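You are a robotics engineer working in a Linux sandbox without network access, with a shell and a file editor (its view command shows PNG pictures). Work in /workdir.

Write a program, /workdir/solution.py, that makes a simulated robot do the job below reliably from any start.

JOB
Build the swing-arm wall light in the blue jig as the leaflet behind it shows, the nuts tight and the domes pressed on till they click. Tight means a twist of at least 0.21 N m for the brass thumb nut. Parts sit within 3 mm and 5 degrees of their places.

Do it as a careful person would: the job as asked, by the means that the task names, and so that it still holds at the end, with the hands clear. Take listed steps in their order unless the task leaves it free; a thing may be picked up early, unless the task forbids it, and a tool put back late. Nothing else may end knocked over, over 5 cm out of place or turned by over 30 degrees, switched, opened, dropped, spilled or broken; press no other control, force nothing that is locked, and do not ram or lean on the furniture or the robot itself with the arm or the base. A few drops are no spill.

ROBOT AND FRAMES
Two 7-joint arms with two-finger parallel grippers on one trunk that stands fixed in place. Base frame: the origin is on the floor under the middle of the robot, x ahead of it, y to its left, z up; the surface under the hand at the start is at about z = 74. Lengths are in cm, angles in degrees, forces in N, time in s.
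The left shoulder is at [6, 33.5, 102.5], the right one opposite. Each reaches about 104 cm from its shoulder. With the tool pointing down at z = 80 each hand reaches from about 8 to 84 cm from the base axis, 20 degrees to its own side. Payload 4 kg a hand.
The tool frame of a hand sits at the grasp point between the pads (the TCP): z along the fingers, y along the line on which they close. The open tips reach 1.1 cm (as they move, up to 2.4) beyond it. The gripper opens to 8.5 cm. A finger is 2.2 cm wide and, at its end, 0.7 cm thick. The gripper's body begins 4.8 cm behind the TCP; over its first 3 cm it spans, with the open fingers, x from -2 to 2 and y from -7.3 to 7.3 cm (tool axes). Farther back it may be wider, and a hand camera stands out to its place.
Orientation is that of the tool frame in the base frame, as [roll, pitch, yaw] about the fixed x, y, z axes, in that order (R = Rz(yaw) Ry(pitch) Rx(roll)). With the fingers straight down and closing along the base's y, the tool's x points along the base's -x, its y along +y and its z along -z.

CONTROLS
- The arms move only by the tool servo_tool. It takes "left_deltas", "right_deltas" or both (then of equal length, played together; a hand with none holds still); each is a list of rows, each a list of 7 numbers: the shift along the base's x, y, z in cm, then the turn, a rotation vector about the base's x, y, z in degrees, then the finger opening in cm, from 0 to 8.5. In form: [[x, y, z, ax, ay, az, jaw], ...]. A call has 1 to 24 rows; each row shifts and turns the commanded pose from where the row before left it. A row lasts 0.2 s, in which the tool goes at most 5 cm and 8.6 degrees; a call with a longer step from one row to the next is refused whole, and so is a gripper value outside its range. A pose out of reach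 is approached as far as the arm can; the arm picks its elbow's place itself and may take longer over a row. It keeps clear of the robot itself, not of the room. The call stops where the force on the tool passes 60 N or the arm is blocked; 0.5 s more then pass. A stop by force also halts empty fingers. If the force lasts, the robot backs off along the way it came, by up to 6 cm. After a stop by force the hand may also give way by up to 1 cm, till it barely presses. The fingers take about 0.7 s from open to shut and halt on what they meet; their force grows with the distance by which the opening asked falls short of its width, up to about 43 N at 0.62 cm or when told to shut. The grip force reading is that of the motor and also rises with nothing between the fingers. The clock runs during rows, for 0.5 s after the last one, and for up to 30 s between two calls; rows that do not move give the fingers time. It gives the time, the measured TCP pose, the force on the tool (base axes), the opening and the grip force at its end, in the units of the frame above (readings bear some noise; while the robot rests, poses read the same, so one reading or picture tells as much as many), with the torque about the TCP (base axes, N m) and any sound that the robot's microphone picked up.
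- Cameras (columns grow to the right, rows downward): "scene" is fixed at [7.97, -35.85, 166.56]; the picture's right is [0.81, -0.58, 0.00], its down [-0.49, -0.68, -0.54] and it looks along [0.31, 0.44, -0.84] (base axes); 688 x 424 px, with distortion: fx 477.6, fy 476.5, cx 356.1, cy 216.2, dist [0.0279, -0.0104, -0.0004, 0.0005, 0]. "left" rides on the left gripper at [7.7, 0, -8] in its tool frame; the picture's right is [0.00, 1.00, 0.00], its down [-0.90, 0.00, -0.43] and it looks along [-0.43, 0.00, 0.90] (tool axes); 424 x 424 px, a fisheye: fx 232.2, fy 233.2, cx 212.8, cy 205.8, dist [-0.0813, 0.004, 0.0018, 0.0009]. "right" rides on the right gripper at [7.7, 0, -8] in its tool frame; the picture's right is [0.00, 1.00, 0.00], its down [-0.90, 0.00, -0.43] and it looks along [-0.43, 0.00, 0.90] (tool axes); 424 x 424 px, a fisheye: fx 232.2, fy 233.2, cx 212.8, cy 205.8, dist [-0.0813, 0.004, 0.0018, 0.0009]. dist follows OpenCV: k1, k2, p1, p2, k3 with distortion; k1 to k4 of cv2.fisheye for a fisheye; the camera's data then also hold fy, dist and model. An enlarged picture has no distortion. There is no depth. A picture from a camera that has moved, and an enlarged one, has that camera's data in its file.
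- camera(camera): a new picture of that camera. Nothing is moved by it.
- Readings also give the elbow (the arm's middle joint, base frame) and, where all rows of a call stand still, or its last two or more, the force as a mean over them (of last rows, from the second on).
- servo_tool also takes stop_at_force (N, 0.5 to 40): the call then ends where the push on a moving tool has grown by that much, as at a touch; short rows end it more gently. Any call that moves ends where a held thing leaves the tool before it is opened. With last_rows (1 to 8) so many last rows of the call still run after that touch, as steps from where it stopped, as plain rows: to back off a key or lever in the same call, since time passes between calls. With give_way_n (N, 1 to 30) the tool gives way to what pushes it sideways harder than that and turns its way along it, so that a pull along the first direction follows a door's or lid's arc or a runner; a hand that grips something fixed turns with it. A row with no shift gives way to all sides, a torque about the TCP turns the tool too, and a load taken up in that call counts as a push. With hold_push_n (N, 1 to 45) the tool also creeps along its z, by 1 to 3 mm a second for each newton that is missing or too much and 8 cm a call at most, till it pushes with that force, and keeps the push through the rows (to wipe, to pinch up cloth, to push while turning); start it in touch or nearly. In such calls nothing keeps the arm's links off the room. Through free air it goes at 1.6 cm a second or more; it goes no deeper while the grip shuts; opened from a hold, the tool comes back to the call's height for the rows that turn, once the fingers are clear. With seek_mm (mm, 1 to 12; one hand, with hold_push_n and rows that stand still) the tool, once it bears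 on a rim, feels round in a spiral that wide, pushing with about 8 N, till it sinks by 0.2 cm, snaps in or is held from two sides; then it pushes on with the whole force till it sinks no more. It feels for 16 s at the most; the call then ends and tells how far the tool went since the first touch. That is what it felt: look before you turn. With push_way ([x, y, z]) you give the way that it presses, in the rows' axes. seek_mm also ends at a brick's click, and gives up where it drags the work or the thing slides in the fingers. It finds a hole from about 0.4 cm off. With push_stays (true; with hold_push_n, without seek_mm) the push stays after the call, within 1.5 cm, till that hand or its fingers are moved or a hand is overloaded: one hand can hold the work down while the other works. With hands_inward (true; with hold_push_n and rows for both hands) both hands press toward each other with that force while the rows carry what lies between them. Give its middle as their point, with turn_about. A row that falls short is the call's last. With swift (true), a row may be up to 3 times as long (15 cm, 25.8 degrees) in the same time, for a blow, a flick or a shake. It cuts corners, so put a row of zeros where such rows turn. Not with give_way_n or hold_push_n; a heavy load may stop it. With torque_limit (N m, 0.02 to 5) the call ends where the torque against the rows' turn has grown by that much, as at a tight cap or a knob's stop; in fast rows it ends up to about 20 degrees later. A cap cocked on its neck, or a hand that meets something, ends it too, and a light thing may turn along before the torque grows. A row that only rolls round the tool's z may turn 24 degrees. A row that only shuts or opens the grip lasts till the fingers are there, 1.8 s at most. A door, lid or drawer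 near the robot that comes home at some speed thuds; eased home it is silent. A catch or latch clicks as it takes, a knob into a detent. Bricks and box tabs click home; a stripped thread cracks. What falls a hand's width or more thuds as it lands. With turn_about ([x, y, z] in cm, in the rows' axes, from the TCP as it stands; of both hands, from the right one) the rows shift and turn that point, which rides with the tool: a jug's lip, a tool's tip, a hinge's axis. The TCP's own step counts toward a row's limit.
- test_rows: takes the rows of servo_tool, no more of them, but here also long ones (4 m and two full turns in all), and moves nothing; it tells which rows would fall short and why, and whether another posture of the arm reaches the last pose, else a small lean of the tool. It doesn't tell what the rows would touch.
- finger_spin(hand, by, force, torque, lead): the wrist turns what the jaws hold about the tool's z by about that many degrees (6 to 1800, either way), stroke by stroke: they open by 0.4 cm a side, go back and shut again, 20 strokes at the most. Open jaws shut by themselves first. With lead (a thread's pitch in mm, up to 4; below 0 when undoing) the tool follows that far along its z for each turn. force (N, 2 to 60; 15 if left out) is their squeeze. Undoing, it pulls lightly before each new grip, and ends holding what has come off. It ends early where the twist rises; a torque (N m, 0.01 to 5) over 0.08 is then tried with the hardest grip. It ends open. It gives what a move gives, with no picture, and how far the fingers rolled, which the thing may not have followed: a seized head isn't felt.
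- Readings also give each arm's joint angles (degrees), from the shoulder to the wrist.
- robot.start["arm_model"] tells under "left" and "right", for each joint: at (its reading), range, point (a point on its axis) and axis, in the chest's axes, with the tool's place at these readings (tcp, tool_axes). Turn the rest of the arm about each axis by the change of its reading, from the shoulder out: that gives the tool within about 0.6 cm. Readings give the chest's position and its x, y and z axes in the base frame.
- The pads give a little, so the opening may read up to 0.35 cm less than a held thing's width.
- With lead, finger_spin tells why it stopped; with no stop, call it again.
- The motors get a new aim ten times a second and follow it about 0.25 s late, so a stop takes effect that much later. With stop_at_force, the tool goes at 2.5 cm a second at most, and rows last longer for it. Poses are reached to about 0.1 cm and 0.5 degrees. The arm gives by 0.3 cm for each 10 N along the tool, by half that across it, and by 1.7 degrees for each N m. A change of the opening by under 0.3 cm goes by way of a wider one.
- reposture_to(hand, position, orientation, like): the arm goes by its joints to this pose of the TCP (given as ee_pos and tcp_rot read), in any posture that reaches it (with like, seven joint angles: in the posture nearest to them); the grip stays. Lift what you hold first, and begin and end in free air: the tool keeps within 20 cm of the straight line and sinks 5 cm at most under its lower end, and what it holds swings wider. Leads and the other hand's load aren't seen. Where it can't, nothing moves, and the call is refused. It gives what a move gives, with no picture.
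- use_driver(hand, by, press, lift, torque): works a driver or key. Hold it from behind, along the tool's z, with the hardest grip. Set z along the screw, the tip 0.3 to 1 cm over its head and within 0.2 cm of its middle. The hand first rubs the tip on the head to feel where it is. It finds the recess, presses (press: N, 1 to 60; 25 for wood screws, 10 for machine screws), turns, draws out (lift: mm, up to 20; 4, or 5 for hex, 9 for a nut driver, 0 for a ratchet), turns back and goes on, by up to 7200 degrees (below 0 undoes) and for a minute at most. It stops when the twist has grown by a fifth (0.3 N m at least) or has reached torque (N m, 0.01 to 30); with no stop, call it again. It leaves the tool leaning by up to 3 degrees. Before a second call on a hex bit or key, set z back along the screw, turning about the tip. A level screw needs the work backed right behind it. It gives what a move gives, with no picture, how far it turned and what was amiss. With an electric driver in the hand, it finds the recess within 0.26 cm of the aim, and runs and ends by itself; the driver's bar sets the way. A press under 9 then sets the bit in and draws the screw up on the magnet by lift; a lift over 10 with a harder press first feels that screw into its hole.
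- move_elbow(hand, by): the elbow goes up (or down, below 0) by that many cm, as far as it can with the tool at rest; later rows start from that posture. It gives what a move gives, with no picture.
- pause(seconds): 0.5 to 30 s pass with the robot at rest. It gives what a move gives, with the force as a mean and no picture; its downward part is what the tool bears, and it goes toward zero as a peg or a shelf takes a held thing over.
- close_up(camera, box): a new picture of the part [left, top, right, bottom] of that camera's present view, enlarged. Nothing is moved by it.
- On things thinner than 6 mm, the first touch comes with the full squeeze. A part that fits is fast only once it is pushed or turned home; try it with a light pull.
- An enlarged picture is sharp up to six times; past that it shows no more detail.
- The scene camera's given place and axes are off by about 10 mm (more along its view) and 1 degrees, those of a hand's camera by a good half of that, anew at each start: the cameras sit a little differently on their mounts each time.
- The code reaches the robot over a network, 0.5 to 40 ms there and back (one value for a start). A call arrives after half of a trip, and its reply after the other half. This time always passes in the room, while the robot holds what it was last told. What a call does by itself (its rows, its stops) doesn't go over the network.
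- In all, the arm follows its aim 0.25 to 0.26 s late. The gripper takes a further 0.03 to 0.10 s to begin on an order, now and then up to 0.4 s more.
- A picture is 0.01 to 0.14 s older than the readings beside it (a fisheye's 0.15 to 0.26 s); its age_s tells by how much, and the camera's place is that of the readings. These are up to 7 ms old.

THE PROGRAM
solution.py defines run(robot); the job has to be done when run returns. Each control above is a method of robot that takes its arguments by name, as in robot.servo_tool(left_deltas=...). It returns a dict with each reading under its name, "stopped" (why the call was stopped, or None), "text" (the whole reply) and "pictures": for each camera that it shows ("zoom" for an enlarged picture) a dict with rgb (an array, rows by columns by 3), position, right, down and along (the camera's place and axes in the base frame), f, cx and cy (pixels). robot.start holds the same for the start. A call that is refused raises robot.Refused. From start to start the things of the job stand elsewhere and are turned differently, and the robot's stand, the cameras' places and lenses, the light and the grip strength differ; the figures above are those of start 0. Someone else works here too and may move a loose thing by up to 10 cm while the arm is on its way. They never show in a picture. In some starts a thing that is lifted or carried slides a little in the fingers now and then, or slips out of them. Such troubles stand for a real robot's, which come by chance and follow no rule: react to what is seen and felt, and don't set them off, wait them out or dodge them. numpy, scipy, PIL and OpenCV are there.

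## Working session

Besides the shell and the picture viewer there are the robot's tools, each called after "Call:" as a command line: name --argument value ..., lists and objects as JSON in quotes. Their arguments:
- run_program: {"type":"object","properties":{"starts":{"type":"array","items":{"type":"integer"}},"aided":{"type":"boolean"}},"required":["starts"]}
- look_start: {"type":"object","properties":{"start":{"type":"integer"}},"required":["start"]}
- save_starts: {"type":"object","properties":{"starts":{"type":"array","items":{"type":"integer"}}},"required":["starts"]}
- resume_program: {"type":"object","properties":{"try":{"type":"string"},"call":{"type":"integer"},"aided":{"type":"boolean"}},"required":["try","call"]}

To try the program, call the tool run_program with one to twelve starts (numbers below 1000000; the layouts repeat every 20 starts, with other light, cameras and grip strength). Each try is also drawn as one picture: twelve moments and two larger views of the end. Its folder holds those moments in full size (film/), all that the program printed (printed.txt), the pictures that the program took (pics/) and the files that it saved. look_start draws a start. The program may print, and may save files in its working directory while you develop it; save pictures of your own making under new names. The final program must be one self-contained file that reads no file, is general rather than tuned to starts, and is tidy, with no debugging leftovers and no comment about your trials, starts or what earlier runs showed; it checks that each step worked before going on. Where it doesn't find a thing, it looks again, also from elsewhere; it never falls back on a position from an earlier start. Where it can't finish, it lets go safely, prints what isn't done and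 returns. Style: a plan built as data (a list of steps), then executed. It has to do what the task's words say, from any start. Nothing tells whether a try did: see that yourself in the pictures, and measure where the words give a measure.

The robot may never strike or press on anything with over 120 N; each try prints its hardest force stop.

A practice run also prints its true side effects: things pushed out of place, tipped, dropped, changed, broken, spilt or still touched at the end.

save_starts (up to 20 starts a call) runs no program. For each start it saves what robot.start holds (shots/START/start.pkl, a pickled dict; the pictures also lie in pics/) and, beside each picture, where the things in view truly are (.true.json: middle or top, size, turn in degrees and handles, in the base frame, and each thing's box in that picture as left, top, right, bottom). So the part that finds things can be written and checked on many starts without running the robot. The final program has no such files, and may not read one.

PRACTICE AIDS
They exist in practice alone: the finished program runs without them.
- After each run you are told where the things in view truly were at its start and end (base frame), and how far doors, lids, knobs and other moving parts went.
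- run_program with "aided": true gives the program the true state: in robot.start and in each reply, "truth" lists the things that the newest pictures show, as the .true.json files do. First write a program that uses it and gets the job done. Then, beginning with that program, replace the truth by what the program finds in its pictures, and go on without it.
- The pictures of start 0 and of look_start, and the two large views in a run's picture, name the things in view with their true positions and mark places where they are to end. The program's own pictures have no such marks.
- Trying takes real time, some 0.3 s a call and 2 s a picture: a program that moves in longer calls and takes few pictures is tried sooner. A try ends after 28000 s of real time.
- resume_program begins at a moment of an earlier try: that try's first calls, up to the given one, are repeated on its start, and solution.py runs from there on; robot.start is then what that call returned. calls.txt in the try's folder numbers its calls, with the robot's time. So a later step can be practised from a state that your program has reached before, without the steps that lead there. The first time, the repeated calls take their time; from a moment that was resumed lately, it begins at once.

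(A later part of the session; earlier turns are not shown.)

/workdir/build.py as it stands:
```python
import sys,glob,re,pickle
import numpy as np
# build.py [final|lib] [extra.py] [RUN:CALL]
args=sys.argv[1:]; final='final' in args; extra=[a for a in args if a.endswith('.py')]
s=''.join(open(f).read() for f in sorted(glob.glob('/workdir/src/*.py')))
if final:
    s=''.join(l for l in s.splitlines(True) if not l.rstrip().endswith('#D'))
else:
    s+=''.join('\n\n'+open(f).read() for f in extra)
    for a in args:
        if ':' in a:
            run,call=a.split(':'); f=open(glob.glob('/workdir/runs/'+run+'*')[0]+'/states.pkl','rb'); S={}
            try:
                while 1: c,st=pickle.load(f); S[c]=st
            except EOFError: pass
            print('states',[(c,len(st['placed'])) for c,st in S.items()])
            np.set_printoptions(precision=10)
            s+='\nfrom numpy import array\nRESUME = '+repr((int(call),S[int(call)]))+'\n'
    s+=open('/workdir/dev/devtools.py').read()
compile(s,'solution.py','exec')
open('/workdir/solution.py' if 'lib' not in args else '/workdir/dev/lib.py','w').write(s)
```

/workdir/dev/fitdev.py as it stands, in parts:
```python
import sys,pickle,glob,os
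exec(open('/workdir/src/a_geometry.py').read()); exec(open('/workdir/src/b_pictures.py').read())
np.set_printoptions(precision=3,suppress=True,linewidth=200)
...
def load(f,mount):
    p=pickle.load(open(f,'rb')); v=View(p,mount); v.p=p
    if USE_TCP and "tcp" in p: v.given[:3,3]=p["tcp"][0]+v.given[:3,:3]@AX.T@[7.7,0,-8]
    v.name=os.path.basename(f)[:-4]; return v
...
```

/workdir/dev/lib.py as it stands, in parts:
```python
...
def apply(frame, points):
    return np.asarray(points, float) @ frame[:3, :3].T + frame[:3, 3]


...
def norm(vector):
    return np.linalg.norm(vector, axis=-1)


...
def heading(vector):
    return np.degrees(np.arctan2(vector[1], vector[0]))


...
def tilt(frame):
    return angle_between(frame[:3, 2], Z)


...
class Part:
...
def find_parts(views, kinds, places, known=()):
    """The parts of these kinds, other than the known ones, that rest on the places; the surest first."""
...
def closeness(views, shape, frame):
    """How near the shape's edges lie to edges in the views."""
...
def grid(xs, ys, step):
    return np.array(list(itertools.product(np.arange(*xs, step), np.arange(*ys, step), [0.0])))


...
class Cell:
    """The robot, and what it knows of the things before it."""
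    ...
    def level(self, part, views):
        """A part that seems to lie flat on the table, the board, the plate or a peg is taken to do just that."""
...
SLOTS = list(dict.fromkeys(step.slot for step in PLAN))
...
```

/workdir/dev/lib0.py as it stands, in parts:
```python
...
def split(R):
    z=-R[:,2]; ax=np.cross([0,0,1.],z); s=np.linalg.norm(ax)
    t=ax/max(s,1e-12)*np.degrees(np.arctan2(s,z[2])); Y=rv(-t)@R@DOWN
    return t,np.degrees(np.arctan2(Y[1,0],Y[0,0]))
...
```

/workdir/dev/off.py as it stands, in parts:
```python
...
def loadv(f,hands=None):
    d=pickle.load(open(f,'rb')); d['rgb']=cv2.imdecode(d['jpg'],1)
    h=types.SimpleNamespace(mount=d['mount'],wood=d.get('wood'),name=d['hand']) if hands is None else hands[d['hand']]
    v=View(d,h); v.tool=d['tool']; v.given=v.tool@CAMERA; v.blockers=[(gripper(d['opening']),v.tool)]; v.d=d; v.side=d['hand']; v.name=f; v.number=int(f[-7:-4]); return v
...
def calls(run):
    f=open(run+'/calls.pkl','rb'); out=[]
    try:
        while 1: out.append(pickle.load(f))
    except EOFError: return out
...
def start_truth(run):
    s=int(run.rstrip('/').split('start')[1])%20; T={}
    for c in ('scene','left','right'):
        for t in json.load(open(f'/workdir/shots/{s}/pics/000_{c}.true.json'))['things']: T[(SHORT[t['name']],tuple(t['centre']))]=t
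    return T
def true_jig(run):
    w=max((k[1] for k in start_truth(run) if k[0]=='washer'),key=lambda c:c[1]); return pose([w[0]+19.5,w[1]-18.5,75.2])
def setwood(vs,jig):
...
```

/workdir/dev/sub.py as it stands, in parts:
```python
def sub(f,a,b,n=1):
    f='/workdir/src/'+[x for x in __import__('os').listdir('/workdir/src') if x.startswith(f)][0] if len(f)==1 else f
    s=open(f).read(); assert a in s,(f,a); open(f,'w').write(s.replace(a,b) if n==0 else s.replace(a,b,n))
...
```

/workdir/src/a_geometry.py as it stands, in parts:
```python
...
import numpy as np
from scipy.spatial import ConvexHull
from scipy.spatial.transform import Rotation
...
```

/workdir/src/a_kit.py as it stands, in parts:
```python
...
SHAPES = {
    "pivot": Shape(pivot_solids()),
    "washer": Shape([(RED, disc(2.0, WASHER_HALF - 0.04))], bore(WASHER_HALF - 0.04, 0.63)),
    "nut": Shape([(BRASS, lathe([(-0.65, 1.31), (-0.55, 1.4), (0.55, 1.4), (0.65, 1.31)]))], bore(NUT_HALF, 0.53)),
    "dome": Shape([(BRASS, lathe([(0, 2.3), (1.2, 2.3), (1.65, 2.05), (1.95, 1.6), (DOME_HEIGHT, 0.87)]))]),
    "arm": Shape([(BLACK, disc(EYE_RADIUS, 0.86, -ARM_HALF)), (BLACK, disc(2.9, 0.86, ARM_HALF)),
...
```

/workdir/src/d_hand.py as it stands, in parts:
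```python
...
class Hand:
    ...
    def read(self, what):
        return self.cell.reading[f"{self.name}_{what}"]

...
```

```bash
cd /workdir; cat src/b_pictures.py src/c_finder.py
```

```text
# ---------------------------------------------------------------- pictures and edge fitting

WAYS = 12


def ramp(value, none, full):
    return np.clip((value - none) / (full - none), 0, 1)


class View:
    """A picture with its camera; the hand knows that camera's offset from its given place, and its colour cast."""

    def __init__(self, picture, hand):
        self.given = pose(picture["position"], Rotation.from_matrix(
            np.c_[picture["right"], picture["down"], picture["along"]]).as_matrix())
        self.hand = hand
        self.focal = np.array([picture["f"], picture.get("fy", picture["f"])])
        self.centre = np.array([picture["cx"], picture["cy"]])
        self.fisheye = picture["dist"] if picture.get("model") == "fisheye" else None
        self.rgb = picture["rgb"]
        self.size = np.array(self.rgb.shape[1::-1])
        self.lab = cv2.cvtColor(cv2.GaussianBlur(self.rgb.astype(np.float32) / 255, (0, 0), 0.7), cv2.COLOR_RGB2Lab)
        self.blockers, self.maps = [], {}

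    @property
    def frame(self):
        return nudged(self.given, self.hand.mount)

    @property
    def eye(self):
        return self.frame[:3, 3]

    def project(self, points):
        local = apply(inverse(self.frame), points)
        if self.fisheye is None:
            return local[..., :2] / np.maximum(local[..., 2:], 1e-3) * self.focal + self.centre
        off = np.arctan2(norm(local[..., :2]), local[..., 2])
        bent = off * np.polyval([*self.fisheye[::-1], 1], off ** 2)
        return unit(local[..., :2]) * bent[..., None] * self.focal + self.centre

    def inside(self, pixels, margin=3):
        result = ((pixels > margin) & (pixels < self.size - 1 - margin)).all(-1)
        if self.fisheye is not None:
            result &= norm(pixels - self.centre) < 0.92 * self.focal[0] - margin
        return result

    def sample(self, pixels):
        maps = pixels.reshape(len(pixels), -1, 2).astype(np.float32)
        colours = cv2.remap(self.lab, maps, None, cv2.INTER_LINEAR, borderMode=cv2.BORDER_REPLICATE)
        return colours.reshape(*pixels.shape[:-1], 3)

    def scale(self, point):
        """Pixels for each cm at that point."""
        sight = point - self.eye
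        slant = 1.0 if self.fisheye is not None else max(unit(sight) @ self.given[:3, 2], 0.5)
        return self.focal[0] / norm(sight) / slant ** 1.5

    def edge_maps(self, spread=1):
        """For each of a few directions: how clearly an edge faces that way within spread pixels of each pixel."""
        if spread not in self.maps:
            du, dv = (cv2.Sobel(self.lab, -1, *order, scale=1 / 8) * np.float32([1, 1.5, 1.5])
                      for order in ((1, 0), (0, 1)))
            uu, vv, uv = (du * du).sum(2), (dv * dv).sum(2), (du * dv).sum(2)
            change, way = np.sqrt(np.hypot(uu - vv, 2 * uv)), 0.5 * np.arctan2(2 * uv, uu - vv)
            clear = np.clip((change - 0.7 * cv2.blur(change, (7, 7)) - 0.3) / 1.5, 0, 1)
            patch = cv2.getStructuringElement(cv2.MORPH_ELLIPSE, (2 * spread + 1, 2 * spread + 1))
            maps = [clear * np.clip(2.2 * np.cos(2 * (way - k * np.pi / WAYS)) - 1.1, 0, 1) for k in range(WAYS)]
            self.maps[spread] = np.array([cv2.GaussianBlur(cv2.dilate(m, patch), (0, 0), 0.6 * spread) for m in maps])
        return self.maps[spread]

    def colour_maps(self):
        """How well each pixel suits black, brass, red or any colour. Glare makes black grey and brass white."""
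        rgb = np.log((cv2.GaussianBlur(self.rgb.astype(np.float32), (0, 0), 0.8) + 4) / (self.hand.wood + 4))
        light, red, yellow = rgb[..., 1], rgb[..., 0] - rgb[..., 1] + 0.16, rgb[..., 1] - rgb[..., 2] + 0.26
        black = np.maximum(ramp(light, -0.7, -1.1), 0.8 * ramp(np.hypot(red, yellow), 0.17, 0.09))
        brass = np.maximum(ramp(yellow, 0.33, 0.48), 0.8 * ramp(light, 0.2, 0.4))
        return np.float32([black * ramp(yellow, 0.5, 0.35), brass, ramp(red, 0.35, 0.55), np.full_like(red, 0.7)])

    def unblocked(self, points, others=()):
        free = np.ones(len(points), bool)
        for shape, frame in [*self.blockers, *others]:
            back = inverse(frame)
            free &= shape.hits(apply(back, self.eye), apply(back, points), 0.03).min(0) > 0.995
        return free


Edges = namedtuple("Edges", "index points normals pixels strength")


def find_edges(view, shape, frame, reach, others=()):
    """Looks within reach (cm) across each of the shape's edges for the change of colour that belongs to it."""
    index = shape.edges_seen_from(apply(inverse(frame), view.eye))
    points = apply(frame, shape.points[index])
    pixels = view.project(points)
    along = view.project(apply(frame, shape.points[index] + 0.01 * shape.tangents[index])) - pixels
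    scale = view.scale(frame[:3, 3])
    keep = view.inside(pixels) & view.unblocked(points, others) & (norm(along) > 0.002 * scale)
    if keep.sum() < 6:
        return None
    index, pixels, along = index[keep], pixels[keep], unit(along[keep])
    normals = along[:, ::-1] * [1, -1]
    width = max(reach * scale, 2.0)
    stride = max(width / 14, 0.6)
    count = int(width / stride) + 2
    steps = np.arange(-count, count + 1) * stride
    run = np.linspace(-1, 1, 5) * np.clip(0.09 * scale, 1.0, 4.0)
    colours = view.sample(pixels[:, None, None] + steps[:, None, None] * normals[:, None, None]
                          + run[:, None] * along[:, None, None]) * [1, 1.5, 1.5]
    across = (colours[:, 2:] - colours[:, :-2]).mean(2)
    change = norm(across) / (2 * min(stride, 1.0))
    peak = (change[:, 1:-1] >= change[:, :-2]) & (change[:, 1:-1] > change[:, 2:])
    worth = peak * np.sqrt(change[:, 1:-1]) * np.exp(-0.7 * (steps[2:-2] / width) ** 2)
    best, rows = worth.argmax(1) + 1, np.arange(len(index))
    before, top, after = change[rows, best - 1], change[rows, best], change[rows, best + 1]
    fine = np.clip(0.5 * (after - before) / np.maximum(2 * top - before - after, 1e-6), -0.5, 0.5)
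    offsets = steps[best + 1] + fine * stride
    strength = np.clip((top - 0.6) / 2.0, 0, 1) * (worth.max(1) > 0)
    return Edges(index, shape.points[index], normals, pixels + offsets[:, None] * normals, strength)


def misfit(view, edges, frame):
    """How far (cm) each edge point of the shape at that pose lies from the edge found for it."""
    errors = ((view.project(apply(frame, edges.points)) - edges.pixels) * edges.normals).sum(1)
    return errors / view.scale(frame[:3, 3])


def solve(errors_of, weights, stiffness, offset, tolerance):
    """One robust Gauss-Newton step; stiffness pulls offset + step toward zero."""
    errors = errors_of(np.zeros(len(stiffness)))
    slopes = np.array([errors_of(step) - errors for step in 1e-3 * np.eye(len(stiffness))]).T / 1e-3
    step = np.zeros(len(stiffness))
    for _ in range(5):
        trust = weights / (1 + ((errors + slopes @ step) / tolerance) ** 2) ** 2 / tolerance ** 2
        step = -np.linalg.solve((slopes.T * trust) @ slopes + np.diag(stiffness),
                                (slopes.T * trust) @ errors + stiffness * offset)
    return step


def match_patch(view, shape, frame, reach, centre, radius):
    """Where that point of the shape shows: the one shift, within reach (cm), that best suits the edges round it."""
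    index = shape.edges_seen_from(apply(inverse(frame), view.eye))
    index = index[norm(shape.points[index] - centre) < radius]
    pixels = view.project(apply(frame, shape.points[index]))
    along = view.project(apply(frame, shape.points[index] + 0.01 * shape.tangents[index])) - pixels
    span = int(reach * view.scale(apply(frame, centre)))
    maps = np.pad(view.edge_maps(), ((0, 0), (span, span), (span, span)))
    total = np.zeros((2 * span + 1, 2 * span + 1), np.float32)
    seen = view.inside(pixels)
    for (u, v), way in zip(pixels[seen].round().astype(int), edge_ways(along[seen])):
        total += maps[way, v:v + 2 * span + 1, u:u + 2 * span + 1]
    pixel = view.project(apply(frame, centre)) + np.unravel_index(total.argmax(), total.shape)[::-1] - span
    return Edges([0, 1], np.array([centre, centre]), np.eye(2), np.array([pixel, pixel]), np.full(2, seen.mean()))


def edge_ways(along):
    return np.round(np.arctan2(along[..., 0], -along[..., 1]) / np.pi * WAYS).astype(int) % WAYS


# ---------------------------------------------------------------- finding the parts


class Part:
    def __init__(self, kind, frame, quality=1.0):
        if kind not in ("pivot", "dome") and frame[2, 2] < 0:
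            frame = frame @ pose(axes=turn(180 * X))
        self.kind, self.shape, self.frame, self.quality = kind, SHAPES[kind], frame, quality
        self.fast = False

    @property
    def middle(self):
        return apply(self.frame, self.shape.middle)

    @property
    def corners(self):
        return apply(self.frame, self.shape.corners)

    def gap(self, points):
        return self.shape.gap(apply(inverse(self.frame), points))

    def claims(self, other, views):
        """Whether the other could only be a second reading of this thing."""
        if norm(self.middle - other.middle) > self.shape.radius + other.shape.radius + 3:
            return False
        inner = apply(inverse(self.frame) @ other.frame, other.shape.inner[::5])
        if (self.shape.gap(inner) < 0.05).mean() > 0.12:
            return True
        alike = np.isin(self.shape.colours, other.shape.colours)
        shares = [np.isfinite(self.shape.hits(apply(inverse(self.frame), view.eye), inner)[alike]).any(0).mean()
                  for view in views if view.inside(view.project(other.middle))]
        return other.quality < 0.7 and max(shares, default=0) > 0.35


def turns(*about):
    """Every product of the listed turns, each given as (axis, angles); the last is made first."""
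    return [functools.reduce(np.matmul, chain)
            for chain in itertools.product(*([turn(angle * axis) for angle in angles] for axis, angles in about))]


RESTS = {
    "pivot": turns((Z, range(0, 180, 20))) + turns((Z, range(0, 360, 20)), (Y, [24]), (Z, range(0, 180, 45)))
    + turns((Z, range(0, 360, 15)), (Y, [105]), (Z, [0, 90])),
    "washer": turns((Y, [0])) + turns((Z, range(0, 360, 45)), (Y, [25])),
    "nut": turns((Y, [0])) + turns((Z, range(0, 360, 45)), (Y, [30])) + turns((Z, range(0, 180, 20)), (Y, [90])),
    "dome": turns((Y, [0, 180])) + turns((Z, range(0, 360, 45)), (Y, [22])),
    "arm": turns((Z, range(0, 360, 5))),
    **{kind: turns((Z, range(0, 360, 10)), (Y, [slope]), (X, [-25, 0, 25])) for kind, slope in SLOPES.items()},
}


def likelihood(kind, upright):
    """How usual it is for such a part to rest with this cosine of tilt."""
    usual = np.cos(np.radians(40 if kind in ("pivot", "lamp", "bracket") else 8))
    return np.where((upright if kind in ("pivot", "dome") else np.abs(upright)) > usual, 1.0, 0.8)


@functools.lru_cache(maxsize=None)
def template(shape, direction, count=56):
    index = shape.edges_seen_from(10.0 * np.array(direction))
    return index[np.linspace(0, len(index) - 1, count).round().astype(int)]


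def sightings(view, kind, places):
    """The likeliest rough poses of that kind of part, resting on one of the places."""
    shape, rests = SHAPES[kind], np.array(RESTS[kind])
    offsets = -rests @ shape.middle
    offsets[:, 2] = -(rests @ shape.corners.T)[:, 2].min(1)
    pixels = view.project(places + Z)
    places, pixels = places[view.inside(pixels)], pixels[view.inside(pixels)].round().astype(int)
    if not len(places):
        return []
    scale = view.scale(places.mean(0))
    width = int(2 * min(shape.radius, 4) * scale)
    nearby = cv2.blur(view.colour_maps[shape.colours[0]], (width, width))
    places = places[nearby[pixels[:, 1], pixels[:, 0]] > 0.1]
    cues = np.concatenate([view.edge_maps(int(np.clip(0.3 * scale, 2, 9))), view.colour_maps])
    cues = np.pad(cues, ((0, 0), (1, 1), (1, 1)), constant_values=0.35)
    lens = np.array([[view.focal[0], 0, view.centre[0] + 1.5], [0, view.focal[1], view.centre[1] + 1.5], [0, 0, 1]])
    lens, eye = lens @ view.frame[:3, :3].T, view.eye
    found = []
    tiles = np.floor(places[:, :2] / 7)
    for tile in np.unique(tiles, axis=0):
        here = places[(tiles == tile).all(1)]
        index = np.array([template(shape, tuple(way)) for way in np.round(4 * unit(eye - here.mean(0)) @ rests)])
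        edge, inner, ahead = (np.einsum("oij,okj->oki", rests, points[index]) + offsets[:, None]
                              for points in (shape.points, shape.inner, shape.points + 0.01 * shape.tangents))
        ways = edge_ways(view.project(ahead + here.mean(0)) - view.project(edge + here.mean(0)))

        def support(points, layers):
            u, v, depth = (np.float32(points @ row)[..., None] + np.float32((here - eye) @ row) for row in lens)
            u, v = (np.clip(w / depth, 0, size + 1).astype(np.int32) for w, size in zip((u, v), view.size))
            return cues[layers[..., None], v, u].mean(1)

        scores = support(edge, ways) * (0.25 + 0.75 * support(inner[:, ::3], WAYS + shape.colour[index[:, ::3]]))
        scores *= likelihood(kind, rests[:, 2, 2])[:, None]
        found += [(scores[rest, spot], rest, here[spot]) for spot, rest in enumerate(scores.argmax(0))]
    best = []
    for score, rest, place in sorted(found, key=lambda entry: -entry[0])[:400]:
        if score > 0.36 and len(best) < 6 and all(norm(place - other) > 1.6 for _, other in best):
            best.append((Part(kind, pose(place + offsets[rest], rests[rest]), score), place))
    return [part for part, _ in best]


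def fit(views, shape, frame, leeway, reaches, about=None, others=()):
    """The pose at which the shape's edges best meet those in the views.

    leeway tells how far it is likely to be shifted along, and turned about, the axes of the frame `about`."""
    about = pose(apply(frame, shape.middle)) if about is None else about
    held, total = inverse(about) @ frame, np.zeros(6)
    for reach in reaches:
        frame = nudged(about, total) @ held
        found = [(view, edges) for view in views if (edges := find_edges(view, shape, frame, reach, others))]
        if not found:
            break
        weights = np.concatenate([edges.strength * min(16 / len(edges.index), 0.4) for _, edges in found])
        total = total + solve(
            lambda step: np.concatenate([misfit(view, edges, nudged(about, total + step) @ held)
                                         for view, edges in found]),
            weights, 1 / np.square(leeway), total, max(reach / 2.5, 0.03))
    return nudged(about, total) @ held


def agreement(views, shape, frame, others=(), share=0.15):
    """From 0 to 1: how much of the shape's edges and colours the views confirm, if enough of it is in sight."""
    edge, colour, count, best_share = 0.0, 0.0, 0, 0.0
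    for view in views:
        slack = 0.05 + 0.7 / view.scale(frame[:3, 3])
        edges = find_edges(view, shape, frame, 2 * slack, others)
        if edges is None:
            continue
        u, v = np.clip(view.project(apply(frame, shape.inner[edges.index])), 0, view.size - 1).astype(int).T
        met = edges.strength * ramp(np.abs(misfit(view, edges, frame)), 1.6 * slack, 0.6 * slack)
        facing = (edges.normals @ lathe([(0, 1)], sides=16)[:8, :2].T) ** 4 + 0.01
        edge += len(met) * np.sqrt(met.mean() * (met @ facing / facing.sum(0)).min())
        colour += view.colour_maps[shape.colour[edges.index], v, u].sum()
        count += len(edges.index)
        best_share = max(best_share, len(edges.index) / len(shape.edges_seen_from(apply(inverse(frame), view.eye))))
    return count and edge / count * ramp(colour / count, -0.2, 0.65) * ramp(best_share, share / 5, share)


COARSE, FINE = (0.7, 0.5, 0.35, 0.25), (0.4, 0.25, 0.15, 0.1, 0.07)


def find_parts(views, kinds, places, known=()):
    """The parts of these kinds, other than the known ones, that rest on the places; the surest first."""
    others = [(part.shape, part.frame) for part in known]
    rough = [(part, view) for view in views for kind in kinds for part in sightings(view, kind, places)]
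    fitted = []
    for part, view in sorted(rough, key=lambda entry: -entry[0].quality):
        if any(done.quality > 0.75 and done.claims(part, [view]) for done in [*known, *fitted]):
            continue
        lean = 2 if part.kind in ROUND and abs(part.frame[2, 2]) > 0.99 else 12
        leeway = (1.5, 1.5, 0.8, lean, lean, 15)
        frame = fit([view], part.shape, part.frame, leeway, COARSE, others=others)
        if agreement([view], part.shape, frame, others, 0.5) < 0.35:
            continue
        sight = unit(part.middle - view.eye)
        frame = max((shifted(frame, depth * sight) for depth in np.arange(-1.5, 1.6, 0.5)),
                    key=lambda frame: closeness(views, part.shape, frame))
        frame = fit(views, part.shape, frame, leeway, (0.5, *FINE), others=others)
        quality = agreement(views, part.shape, frame, others, 0.5) * likelihood(part.kind, frame[2, 2])
        fitted.append(Part(part.kind, frame, quality))
    kept = []
    for part in sorted(fitted, key=lambda part: -part.quality):
        if part.quality > 0.4 and not any(other.claims(part, views) for other in [*known, *kept]):
            kept.append(part)
    return kept


def closeness(views, shape, frame):
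    """How near the shape's edges lie to edges in the views."""
    total = 0.0
    for view in views:
        index = template(shape, tuple(np.round(4 * unit(apply(inverse(frame), view.eye)))))
        pixels = view.project(apply(frame, shape.points[index]))
        ways = edge_ways(view.project(apply(frame, shape.points[index] + 0.01 * shape.tangents[index])) - pixels)
        u, v = np.clip(pixels, 0, view.size - 1).round().astype(int).T
        total += np.where(view.inside(pixels), view.edge_maps(2)[ways, v, u], 0.4).mean()
    return total
```

```bash
cd /workdir; cat dev/devtools.py dev/off.py dev/g1.py dev/sub.py dev/vf.py; ls /tmp/sv_*
```

```text
# ---- development only
import pickle, os, time as _time
np.set_printoptions(precision=2, suppress=True, linewidth=220)
_T0 = _time.time(); _VIEWS = [0]; _CELL = [None]
def dbg(*a):
    t = _CELL[0].reading.get("time") if _CELL[0] else 0
    n = getattr(_CELL[0].robot, "count", 0) if _CELL[0] else 0
    print("[%d %.0fs]" % (n, t), *[("%.3f" % x if isinstance(x, (float, np.floating)) else x) for x in a], flush=True)
def notes(reply):
    skip = ("time", "left_", "right_", "chest", "left joints", "right joints")
    return " | ".join(l for l in reply["text"].split("\n") if not l.startswith(skip))
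def keep_view(hand, view, shot):
    _VIEWS[0] += 1; view.number = _VIEWS[0]; view.side = hand.name
    if getattr(hand.cell.robot, "live", False):
        d = {k: v for k, v in shot.items() if k != "rgb"}
        d.update(tool=view.tool, opening=hand.read("opening"), hand=hand.name, mount=hand.mount.copy(), wood=hand.wood, call=hand.cell.robot.count, jig=hand.cell.jig, jpg=cv2.imencode(".png", shot["rgb"])[1])
        os.makedirs("v", exist_ok=True); pickle.dump(d, open("v/%03d.pkl" % view.number, "wb"))
class Recorder:
    live = True
    def __init__(self, robot):
        self.real, self.start, self.Refused, self.count = robot, robot.start, robot.Refused, 0
        self.log = open("calls.pkl", "wb"); pickle.dump(robot.start, self.log)
    def __getattr__(self, name):
        def call(**kw):
            self.count += 1
            r = getattr(self.real, name)(**kw)
            pickle.dump((name, kw, {k: v for k, v in r.items() if k != "pictures"}), self.log); self.log.flush()
            return r
        return call
_init = Cell.__init__
def _cell_init(self, robot):
    _init(self, robot); _CELL[0] = self
Cell.__init__ = _cell_init
def keep_fit(view, kind, frame):
    if getattr(view.hand, "cell", None) and getattr(view.hand.cell.robot, "live", False):
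        pickle.dump((view.number, kind, frame), open("fits.pkl", "ab"))
def state_of(cell):
    P = lambda p: p and (p.kind, p.frame.tolist(), float(p.quality), bool(p.fast))
    return dict(jig=cell.jig.tolist(), loose=[P(p) for p in cell.loose], placed=[(tuple(s), P(p)) for s, p in cell.placed.items()],
                hands=[dict(mount=h.mount.tolist(), wood=h.wood.tolist(), jaw=h.jaw, aim=h.aim.tolist(), load=P(h.load), hold=None if h.hold is None else h.hold.tolist(), shoulder=h.shoulder.tolist(), lens={k: v for k, v in h.lens.items() if k != "rgb"}) for h in cell.hands])
def save_state(cell):
    if getattr(cell.robot, "live", False):
        pickle.dump((cell.robot.count, state_of(cell)), open("states.pkl", "ab"))
def restore(robot, st):
    cell = Cell.__new__(Cell); _CELL[0] = cell
    cell.robot, cell.reading = robot, dict(robot.start)
    def P(p):
        if not p: return None
        q = Part(p[0], np.array(p[1]), p[2]); q.fast = p[3]; return q
    cell.clicks = 0
    cell.jig = np.array(st["jig"]); cell.loose = [P(p) for p in st["loose"]]; cell.placed = {next(o for o in SLOTS if tuple(o[:2]) == tuple(s[:2])): P(p) for s, p in st["placed"]}
    cell.hands = []
    for d, name, side in zip(st["hands"], ("left", "right"), (1, -1)):
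        h = Hand.__new__(Hand); h.cell, h.name, h.side = cell, name, side
        for k in ("mount", "wood", "aim", "shoulder"): setattr(h, k, np.array(d[k]))
        h.jaw, h.load, h.hold = d["jaw"], P(d["load"]), d["hold"] and np.array(d["hold"])
        h.taken_at = h.site = None; h.lens = dict(d["lens"], rgb=np.zeros((424, 424, 3), np.uint8)); cell.hands.append(h)
    if "time" not in cell.reading: cell.reading = robot.real.pause(seconds=0.5); robot.count += 1
    for k, v in st.get("extra", {}).items(): setattr(cell, k, v)
    return cell
if "run" in globals():
    _run = run
    def run(robot):
        rec = Recorder(robot)
        if "RESUME" in globals():
            rec.count = RESUME[0]; _VIEWS[0] = 500
            globals().get("resumed", work)(restore(rec, RESUME[1]))
        else:
            _run(rec)
        print("real time %.0f s, cpu %.0f s, %d views" % (_time.time() - _T0, _time.process_time(), _VIEWS[0]))
import sys,glob,json,types
exec(open('/workdir/dev/lib.py').read())
def loadv(f,hands=None):
    d=pickle.load(open(f,'rb')); d['rgb']=cv2.imdecode(d['jpg'],1)
    h=types.SimpleNamespace(mount=d['mount'],wood=d.get('wood'),name=d['hand']) if hands is None else hands[d['hand']]
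    v=View(d,h); v.tool=d['tool']; v.given=v.tool@CAMERA; v.blockers=[(gripper(d['opening']),v.tool)]; v.d=d; v.side=d['hand']; v.name=f; v.number=int(f[-7:-4]); return v
def draw(v,items,k=1,label=None,cols=None):
    im=cv2.resize((255*(v.rgb[:,:,::-1]/255.)**0.8).astype(np.uint8),None,fx=k,fy=k,interpolation=cv2.INTER_CUBIC if k>=1 else cv2.INTER_AREA)
    for n,(s,T) in enumerate(items):
        i=s.edges_seen_from(apply(inverse(T),v.eye))
        for q in v.project(apply(T,s.points[i])):
            if abs(q).max()<5000: cv2.circle(im,tuple(int(x) for x in np.round(((q+.5)*k-.5)*16)),int(9*max(k,1)),(cols[n] if cols else (0,255,0)),-1,cv2.LINE_AA,4)
    cv2.putText(im,label or str(v.number),(3,14),0,.45,(0,0,255),1)
    return im
def sheet(ims,cols,name='v'):
    ims=list(ims)
    while len(ims)%cols: ims.append(ims[0]*0)
    cv2.imwrite('/workdir/view/%s.png'%name,np.vstack([np.hstack(ims[i:i+cols]) for i in range(0,len(ims),cols)]))
def calls(run):
    f=open(run+'/calls.pkl','rb'); out=[]
    try:
        while 1: out.append(pickle.load(f))
    except EOFError: return out
SHORT={'short twin-rod arm':'arm','black wall bracket':'bracket','black lamp head':'lamp','flat-sided brass pivot':'pivot','red friction washer':'washer','brass thumb nut':'nut','brass dome':'dome'}
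def start_truth(run):
    s=int(run.rstrip('/').split('start')[1])%20; T={}
    for c in ('scene','left','right'):
        for t in json.load(open(f'/workdir/shots/{s}/pics/000_{c}.true.json'))['things']: T[(SHORT[t['name']],tuple(t['centre']))]=t
    return T
def true_jig(run):
    w=max((k[1] for k in start_truth(run) if k[0]=='washer'),key=lambda c:c[1]); return pose([w[0]+19.5,w[1]-18.5,75.2])
def setwood(vs,jig):
    g=apply(jig,[(x,y,0) for x in np.arange(-22,9,1.) for y in np.arange(-39,40,1.) if not(-9.5<x and abs(y)<22)])
    for side in('left','right'):
        c=[]
        for v in vs:
            if v.side==side:
                q=v.project(g); q=q[v.inside(q)].round().astype(int); c.append(v.rgb[q[:,1],q[:,0]])
        for v in vs:
            if v.side==side: v.hand.wood=np.median(np.vstack(c),0)
def fits(run):
    F=[];f=open(run+'/fits.pkl','rb')
    try:
        while 1: F.append(pickle.load(f))
    except EOFError: return F
exec(open('/workdir/dev/off.py').read())
def pick(cell,c): print('   relay',c.hand.name,c.site.point,c.opening,'wrist %.0f'%c.hand.wrist_turn(c.part.frame@c.grip)); c.hand.load=c.part
def put_down(hand,rest): hand.load.frame=rest
for run_ in sys.argv[1:]:
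    cache='/tmp/sv_'+run_.split('/')[-1]
    cell=Cell(types.SimpleNamespace(start=calls(run_)[0])); cell.survey=lambda:None
    if not os.path.exists(cache):
        vs=[loadv(f) for f in sorted(glob.glob(run_+'/v/*.pkl'))[10:18]]
        cell.jig=vs[0].d['jig']; setwood(vs,cell.jig)
        found=find_parts(vs,SHAPES,cell.ground(grid((-30, 14), (-56, 56), 0.5)))
        for kind in SHAPES: cell.loose += [p for p in found if p.kind == kind][:sum(s.kind==kind for s in SLOTS)]
        for p in cell.loose: cell.level(p,vs)
        pickle.dump((cell.jig,[(p.kind,p.frame,p.quality) for p in cell.loose]),open(cache,'wb'))
    cell.jig,L=pickle.load(open(cache,'rb')); cell.loose=[Part(*p) for p in L]; print(run_)
    for step in SLOTS:
        t=_time.time(); parts=[p for p in cell.loose if p.kind==step.kind]
        c=choose(cell,ways_to_grip(cell,parts,SITES[step.kind]),seats(cell,step))
        if c is None:
            try: make_handy(cell,parts,seats(cell,step))
            except Trouble: print(step,'NONE %.1fs'%(_time.time()-t)); continue
            c=choose(cell,ways_to_grip(cell,parts,SITES[step.kind]),seats(cell,step))
        tool=c.part.frame@c.grip; t2=seats(cell,step)[0]@c.grip
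        if step.kind in('lamp','bracket') or c.cost>7 or _time.time()-t>1: print('  ',step.kind,step.pockets,c.hand.name,c.part.middle,'tilt %.0f cost %.1f open %.1f'%(tilt(c.part.frame),c.cost,c.opening),'wrist %.0f lean %.0f -> %.0f %.0f'%(c.hand.wrist_turn(tool),angle_between(tool[:3,2],-Z),c.hand.wrist_turn(t2),angle_between(t2[:3,2],-Z)),'%.1fs'%(_time.time()-t))
        cell.loose.remove(c.part); c.part.frame=seats(cell,step)[0]; cell.placed[step]=c.part
def sub(f,a,b,n=1):
    f='/workdir/src/'+[x for x in __import__('os').listdir('/workdir/src') if x.startswith(f)][0] if len(f)==1 else f
    s=open(f).read(); assert a in s,(f,a); open(f,'w').write(s.replace(a,b) if n==0 else s.replace(a,b,n))
def between(f,a,b,new):
    f='/workdir/src/'+[x for x in __import__('os').listdir('/workdir/src') if x.startswith(f)][0] if len(f)==1 else f
    s=open(f).read(); i=s.index(a); j=s.index(b,i+1) if b else len(s); open(f,'w').write(s[:i]+new+s[j:])
exec(open('/workdir/dev/off.py').read())
# vf.py run cols k numbers...   (numbers may be a-b); G: draw gripper too
run_=glob.glob('runs/'+sys.argv[1]+'*')[0] if not sys.argv[1].startswith('runs') else sys.argv[1]
nums=[]; G='G' in sys.argv; N='N' in sys.argv
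for a in sys.argv[4:]:
    if a in 'GN': continue
    a=[int(x) for x in a.split('-')]; nums+=range(a[0],a[-1]+1)
F=[]
try:
    f=open(run_+'/fits.pkl','rb')
    while 1: F.append(pickle.load(f))
except (EOFError,FileNotFoundError): pass
ims=[]
for n in nums:
    v=loadv(run_+'/v/%03d.pkl'%n); it=[(SHAPES[k],T) for m,k,T in F if m==n and not N]; cols=[(0,255,0)]*len(it)
    if G: it+=v.blockers; cols+=[(255,0,255)]
    ims.append(draw(v,it,float(sys.argv[3]),label='%d c%d'%(n,v.d['call']),cols=cols))
sheet(ims,int(sys.argv[2]))
/tmp/sv_007_start4
/tmp/sv_008_start10
/tmp/sv_008_start16
/tmp/sv_008_start5
/tmp/sv_008_start9
/tmp/sv_015_start0
/tmp/sv_015_start1
/tmp/sv_015_start2
/tmp/sv_015_start3
```

View /workdir/start0/pics/000_scene.png

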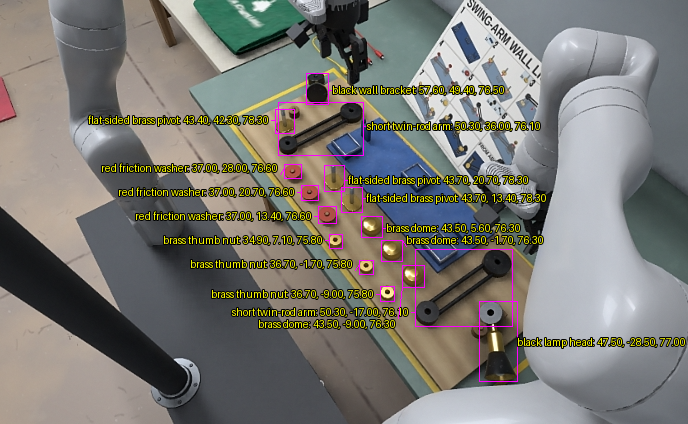

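```bash
cd /workdir; python3 build.py lib; cat > dev/r1.py <<'E'
exec(open('/workdir/dev/off.py').read())
for s in range(20):
    st=pickle.load(open(f'shots/{s}/start.pkl','rb'))
    cell=Cell(types.SimpleNamespace(start=st))
    try: jig=true_jig(f'x_start{s}')
    except Exception as e: print(s,e); continue
    out=[]
    for h in cell.hands:
        p=apply(jig,(3,0,7.93+1.6)); w=p+30.95*Z-h.shoulder
        out.append('%s sh %s reach %.1f +10: %.1f'%(h.name[0],h.shoulder.round(1),norm(w),norm(w+10*Z)))
    print(s,jig[:3,3],*out)
st=pickle.load(open(f'shots/4/start.pkl','rb')); print(st['arm_model']['left'])
E
python3 dev/r1.py
```

```text
0 [56.5  9.5 75.2] l sh [  6.   33.5 102.5] reach 60.1 +10: 63.1 r sh [  5.9 -33.5 102.5] reach 70.0 +10: 72.5
1 [46.5  4.5 75.2] l sh [  6.   33.5 102.5] reach 53.9 +10: 57.2 r sh [  6.  -33.6 102.5] reach 59.3 +10: 62.3
2 [46.5 -0.5 75.2] l sh [  5.9  33.5 102.5] reach 56.9 +10: 60.0 r sh [  5.7 -33.4 102.5] reach 56.4 +10: 59.5
3 [61.5 -5.5 75.2] l sh [  6.1  33.5 102.5] reach 71.4 +10: 73.9 r sh [  5.6 -33.4 102.5] reach 66.5 +10: 69.2
4 [46.5 -0.5 75.2] l sh [  5.8  33.5 102.5] reach 56.9 +10: 60.0 r sh [  5.8 -33.5 102.5] reach 56.3 +10: 59.5
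5 [56.5  9.5 75.2] l sh [  5.8  33.5 102.5] reach 60.3 +10: 63.3 r sh [  5.9 -33.5 102.5] reach 70.0 +10: 72.5
6 [51.5 -5.5 75.2] l sh [  6.1  33.5 102.5] reach 63.6 +10: 66.4 r sh [  6.5 -32.7 102.5] reach 56.8 +10: 59.9
7 [56.5  4.5 75.2] l sh [  5.8  33.5 102.5] reach 62.4 +10: 65.3 r sh [  5.9 -33.5 102.5] reach 67.0 +10: 69.7
8 [56.5  4.5 75.2] l sh [  6.4  32.6 102.5] reach 61.5 +10: 64.4 r sh [  5.7 -33.5 102.5] reach 67.1 +10: 69.8
9 [46.5 -5.5 75.2] l sh [  6.2  33.5 102.5] reach 59.8 +10: 62.7 r sh [  6.5 -32.7 102.5] reach 52.6 +10: 56.0
10 [56.5  9.5 75.2] l sh [  5.9  33.5 102.5] reach 60.2 +10: 63.1 r sh [  6.1 -33.5 102.5] reach 69.8 +10: 72.4
11 [51.5 -5.5 75.2] l sh [  6.3  33.4 102.5] reach 63.3 +10: 66.1 r sh [  6.2 -33.5 102.5] reach 57.3 +10: 60.4
12 [61.5  9.5 75.2] l sh [  6.4  32.7 102.5] reach 63.9 +10: 66.7 r sh [  6.  -33.5 102.5] reach 73.8 +10: 76.3
13 [56.5 -0.5 75.2] l sh [  6.1  33.5 102.5] reach 64.7 +10: 67.4 r sh [  5.7 -33.4 102.5] reach 64.5 +10: 67.2
14 [56.5 -0.5 75.2] l sh [  6.1  33.5 102.5] reach 64.7 +10: 67.5 r sh [  5.8 -33.5 102.5] reach 64.4 +10: 67.2
15 [56.5 -5.5 75.2] l sh [  6.2  33.5 102.5] reach 67.4 +10: 70.0 r sh [  5.6 -33.4 102.5] reach 62.1 +10: 65.0
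16 [61.5  9.5 75.2] l sh [  6.   33.5 102.5] reach 64.6 +10: 67.4 r sh [  5.9 -33.5 102.5] reach 73.9 +10: 76.3
17 [56.5  4.5 75.2] l sh [  6.   33.5 102.5] reach 62.3 +10: 65.1 r sh [  5.9 -33.5 102.5] reach 67.0 +10: 69.7
18 [61.5  4.5 75.2] l sh [  5.8  33.5 102.5] reach 66.8 +10: 69.4 r sh [  5.8 -33.5 102.5] reach 71.2 +10: 73.7
19 [51.5  4.5 75.2] l sh [  5.8  33.5 102.5] reach 58.2 +10: 61.2 r sh [  5.7 -33.4 102.5] reach 63.2 +10: 66.0
{'at': [-25.61, 33.25, -68.43, 79.63, 30.71, 87.25, 139.27], 'range': [[-175.0, 175.0], [-126.0, 126.0], [-175.0, 175.0], [2.0, 145.0], [-175.0, 175.0], [-117.0, 117.0], [-175.0, 175.0]], 'point': [[6.0, 33.0, -12.84], [5.77, 33.48, 0.0], [15.9, 39.05, 17.59], [25.95, 43.61, 35.51], [41.39, 29.6, 34.84], [49.4, 22.69, 34.34], [49.39, 22.67, 17.59]], 'axis': [[0.0, 0.0, -1.0], [-0.4323, 0.9017, 0.0], [0.4945, 0.237, 0.8362], [0.5424, 0.6676, -0.51], [0.7571, -0.6515, -0.0477], [0.6523, 0.758, 0.0002], [0.0004, -0.0001, -1.0]], 'slides': [False, False, False, False, False, False, False], 'tcp': [49.4, 22.67, 3.39], 'tool_axes': [[-1.0, -0.0004, -0.0004], [-0.0004, 1.0, -0.0001], [0.0004, -0.0001, -1.0]]}
```

```bash
cd /workdir; cat > dev/r2.py <<'E'
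exec(open('/workdir/dev/off.py').read())
for r in ('007_start4','008_start16'):
    jig,L=pickle.load(open('/tmp/sv_'+r,'rb')); print(r,jig[:3,3],heading(jig[:3,0]))
    for k,f,q in L: print('  ',k,Part(k,f).middle,'%.0f %.2f'%(tilt(f),q))
    print(sorted(start_truth(r)))
E
python3 dev/r2.py
```

```text
007_start4 [46.53 -0.51 75.34] 0.0887516161850372
   pivot [21.74 25.62 77.95] 24 0.90
   pivot [33.75  3.37 78.46] 0 0.90
   pivot [28.84 35.52 78.46] 0 0.87
   washer [27.03 18.02 76.7 ] 0 0.95
   washer [27.03  3.4  76.7 ] 0 0.74
   washer [27.02 10.71 76.7 ] 0 0.74
   nut [ 27.69 -20.71  74.79] 0 0.84
   nut [ 26.73 -10.09  75.99] 0 0.71
   nut [26.74 -4.39 75.99] 0 0.70
   dome [ 33.53 -11.66  76.44] 0 0.77
   dome [33.55 -4.45 76.44] 0 0.70
   dome [ 33.8  -19.15  75.24] 0 0.55
   arm [40.36 26.02 76.2 ] 0 0.97
   arm [ 36.56 -27.24  75.  ] 0 0.84
   lamp [ 43.53 -39.85  76.31] 10 0.92
   bracket [39.23 37.93 76.72] 16 0.89
[('arm', (36.5, -27.3, 76.1)), ('arm', (40.3, 26.0, 76.1)), ('bracket', (39.2, 37.9, 76.6)), ('dome', (33.5, -19.0, 76.3)), ('dome', (33.5, -11.7, 76.3)), ('dome', (33.5, -4.4, 76.3)), ('lamp', (43.3, -39.8, 76.7)), ('nut', (26.7, -10.1, 75.8)), ('nut', (26.7, -4.4, 75.8)), ('nut', (27.6, -20.8, 75.8)), ('pivot', (21.7, 25.6, 77.8)), ('pivot', (28.8, 35.5, 78.3)), ('pivot', (33.7, 3.4, 78.3)), ('washer', (27.0, 3.4, 76.6)), ('washer', (27.0, 10.7, 76.6)), ('washer', (27.0, 18.0, 76.6))]
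008_start16 [61.51  9.51 75.18] -0.017429167948669826
   pivot [48.7  20.75 78.29] 0 0.92
   pivot [40.86 42.52 78.29] 0 0.92
   pivot [36.41 34.19 77.64] 22 0.83
   washer [42.05 28.02 76.54] 0 0.95
   washer [42.06 13.42 76.54] 0 0.89
   washer [42.04 20.73 76.54] 0 0.80
   nut [41.69 -8.94 75.83] 0 0.93
   nut [40.64 -3.13 74.63] 0 0.88
   nut [41.78  5.64 75.83] 0 0.84
   dome [48.54  5.7  76.28] 0 0.76
   dome [48.56 -1.69 76.28] 0 0.68
   dome [48.49 -8.96 76.28] 0 0.65
   arm [55.35 36.04 76.04] 0 0.96
   arm [ 55.29 -16.93  76.04] 0 0.93
   lamp [ 66.96 -29.32  76.65] 14 0.91
   bracket [63.2  47.42 76.6 ] 15 0.94
[('arm', (55.3, -17.0, 76.1)), ('arm', (55.3, 36.0, 76.1)), ('bracket', (63.2, 47.4, 76.7)), ('dome', (48.5, -9.0, 76.3)), ('dome', (48.5, -1.7, 76.3)), ('dome', (48.5, 5.6, 76.3)), ('lamp', (67.0, -29.4, 76.7)), ('nut', (40.8, -3.0, 75.8)), ('nut', (41.7, -9.0, 75.8)), ('nut', (41.7, 5.6, 75.8)), ('pivot', (36.4, 34.2, 77.7)), ('pivot', (40.8, 42.5, 78.3)), ('pivot', (48.7, 20.7, 78.3)), ('washer', (42.0, 13.4, 76.6)), ('washer', (42.0, 20.7, 76.6)), ('washer', (42.0, 28.0, 76.6))]
```

```bash
cd /workdir; cat > /tmp/e.py <<'E'
exec(open('/workdir/dev/sub.py').read())
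sub('c','''def find_parts(views, kinds, places, known=()):
    """The parts of these kinds, other than the known ones, that rest on the places; the surest first."""
''','''def find_parts(views, kinds, places, known=()):
    """The parts of these kinds, other than the known ones, that rest on the places; the surest first."""
    ground = cKDTree(places[:, :2])

    def sunk(shape, frame):
        corners = apply(frame, shape.inner[::4])
        return max(np.percentile(places[ground.query(corners[:, :2])[1], 2] - corners[:, 2], 90), 0)

''')
sub('c','''key=lambda frame: closeness(views, part.shape, frame))''','''key=lambda frame: closeness(views, part.shape, frame) - 3 * sunk(part.shape, frame))''')
sub('/workdir/src/a_geometry.py','from scipy.spatial import ConvexHull','from scipy.spatial import ConvexHull, cKDTree')
E
python3 /tmp/e.py; python3 build.py lib
cat > dev/r3.py <<'E'
exec(open('/workdir/dev/off.py').read())
for run_ in sys.argv[1:]:
    cell=Cell(types.SimpleNamespace(start=calls(run_)[0]))
    vs=[loadv(f) for f in sorted(glob.glob(run_+'/v/*.pkl'))[10:18]]
    cell.jig=vs[0].d['jig']; setwood(vs,cell.jig); t=_time.time()
    found=find_parts(vs,SHAPES,cell.ground(grid((-30, 14), (-56, 56), 0.5)))
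    for kind in SHAPES: cell.loose += [p for p in found if p.kind == kind][:sum(s.kind==kind for s in SLOTS)]
    for p in cell.loose: cell.level(p,vs)
    T=start_truth(run_); out=[]
    for p in cell.loose:
        e=min((p.middle-np.array(c) for k,c in T if k==p.kind),key=norm)
        if norm(e)>0.35 or p.quality<0.6: out.append('%s %s q%.2f'%(p.kind,e.round(1),p.quality))
    print(run_,len(cell.loose),'%.0fs'%(_time.time()-t),out,flush=True)
    pickle.dump((cell.jig,[(p.kind,p.frame,p.quality) for p in cell.loose]),open('/tmp/sv_'+run_.split('/')[-1],'wb'))
E
python3 dev/r3.py runs/007_start4 runs/008_start16 runs/008_start5 runs/008_start9 > /tmp/a.txt & python3 dev/r3.py runs/008_start10 runs/015_start{0,1,2,3} > /tmp/b.txt; wait; cat /tmp/a.txt /tmp/b.txt
```

```text
runs/007_start4 16 16s ['nut [ 0.1  0.1 -1. ] q0.82', 'dome [ 0.1 -0.1  0.1] q0.54', 'arm [ 0.1  0.1 -1.1] q0.84', 'lamp [ 0.2 -0.1 -0.4] q0.91']
runs/008_start16 16 15s []
runs/008_start5 16 16s ['pivot [-0.1 -0.   1.1] q0.90', 'washer [0.1 0.  0.5] q0.69', 'washer [-0.1 -0.1  0.7] q0.60', 'arm [ 0.1  0.3 -0.1] q0.88']
runs/008_start9 16 15s []
runs/008_start10 16 15s []
runs/015_start0 16 21s []
runs/015_start1 16 21s []
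runs/015_start2 16 19s []
runs/015_start3 16 17s []
```

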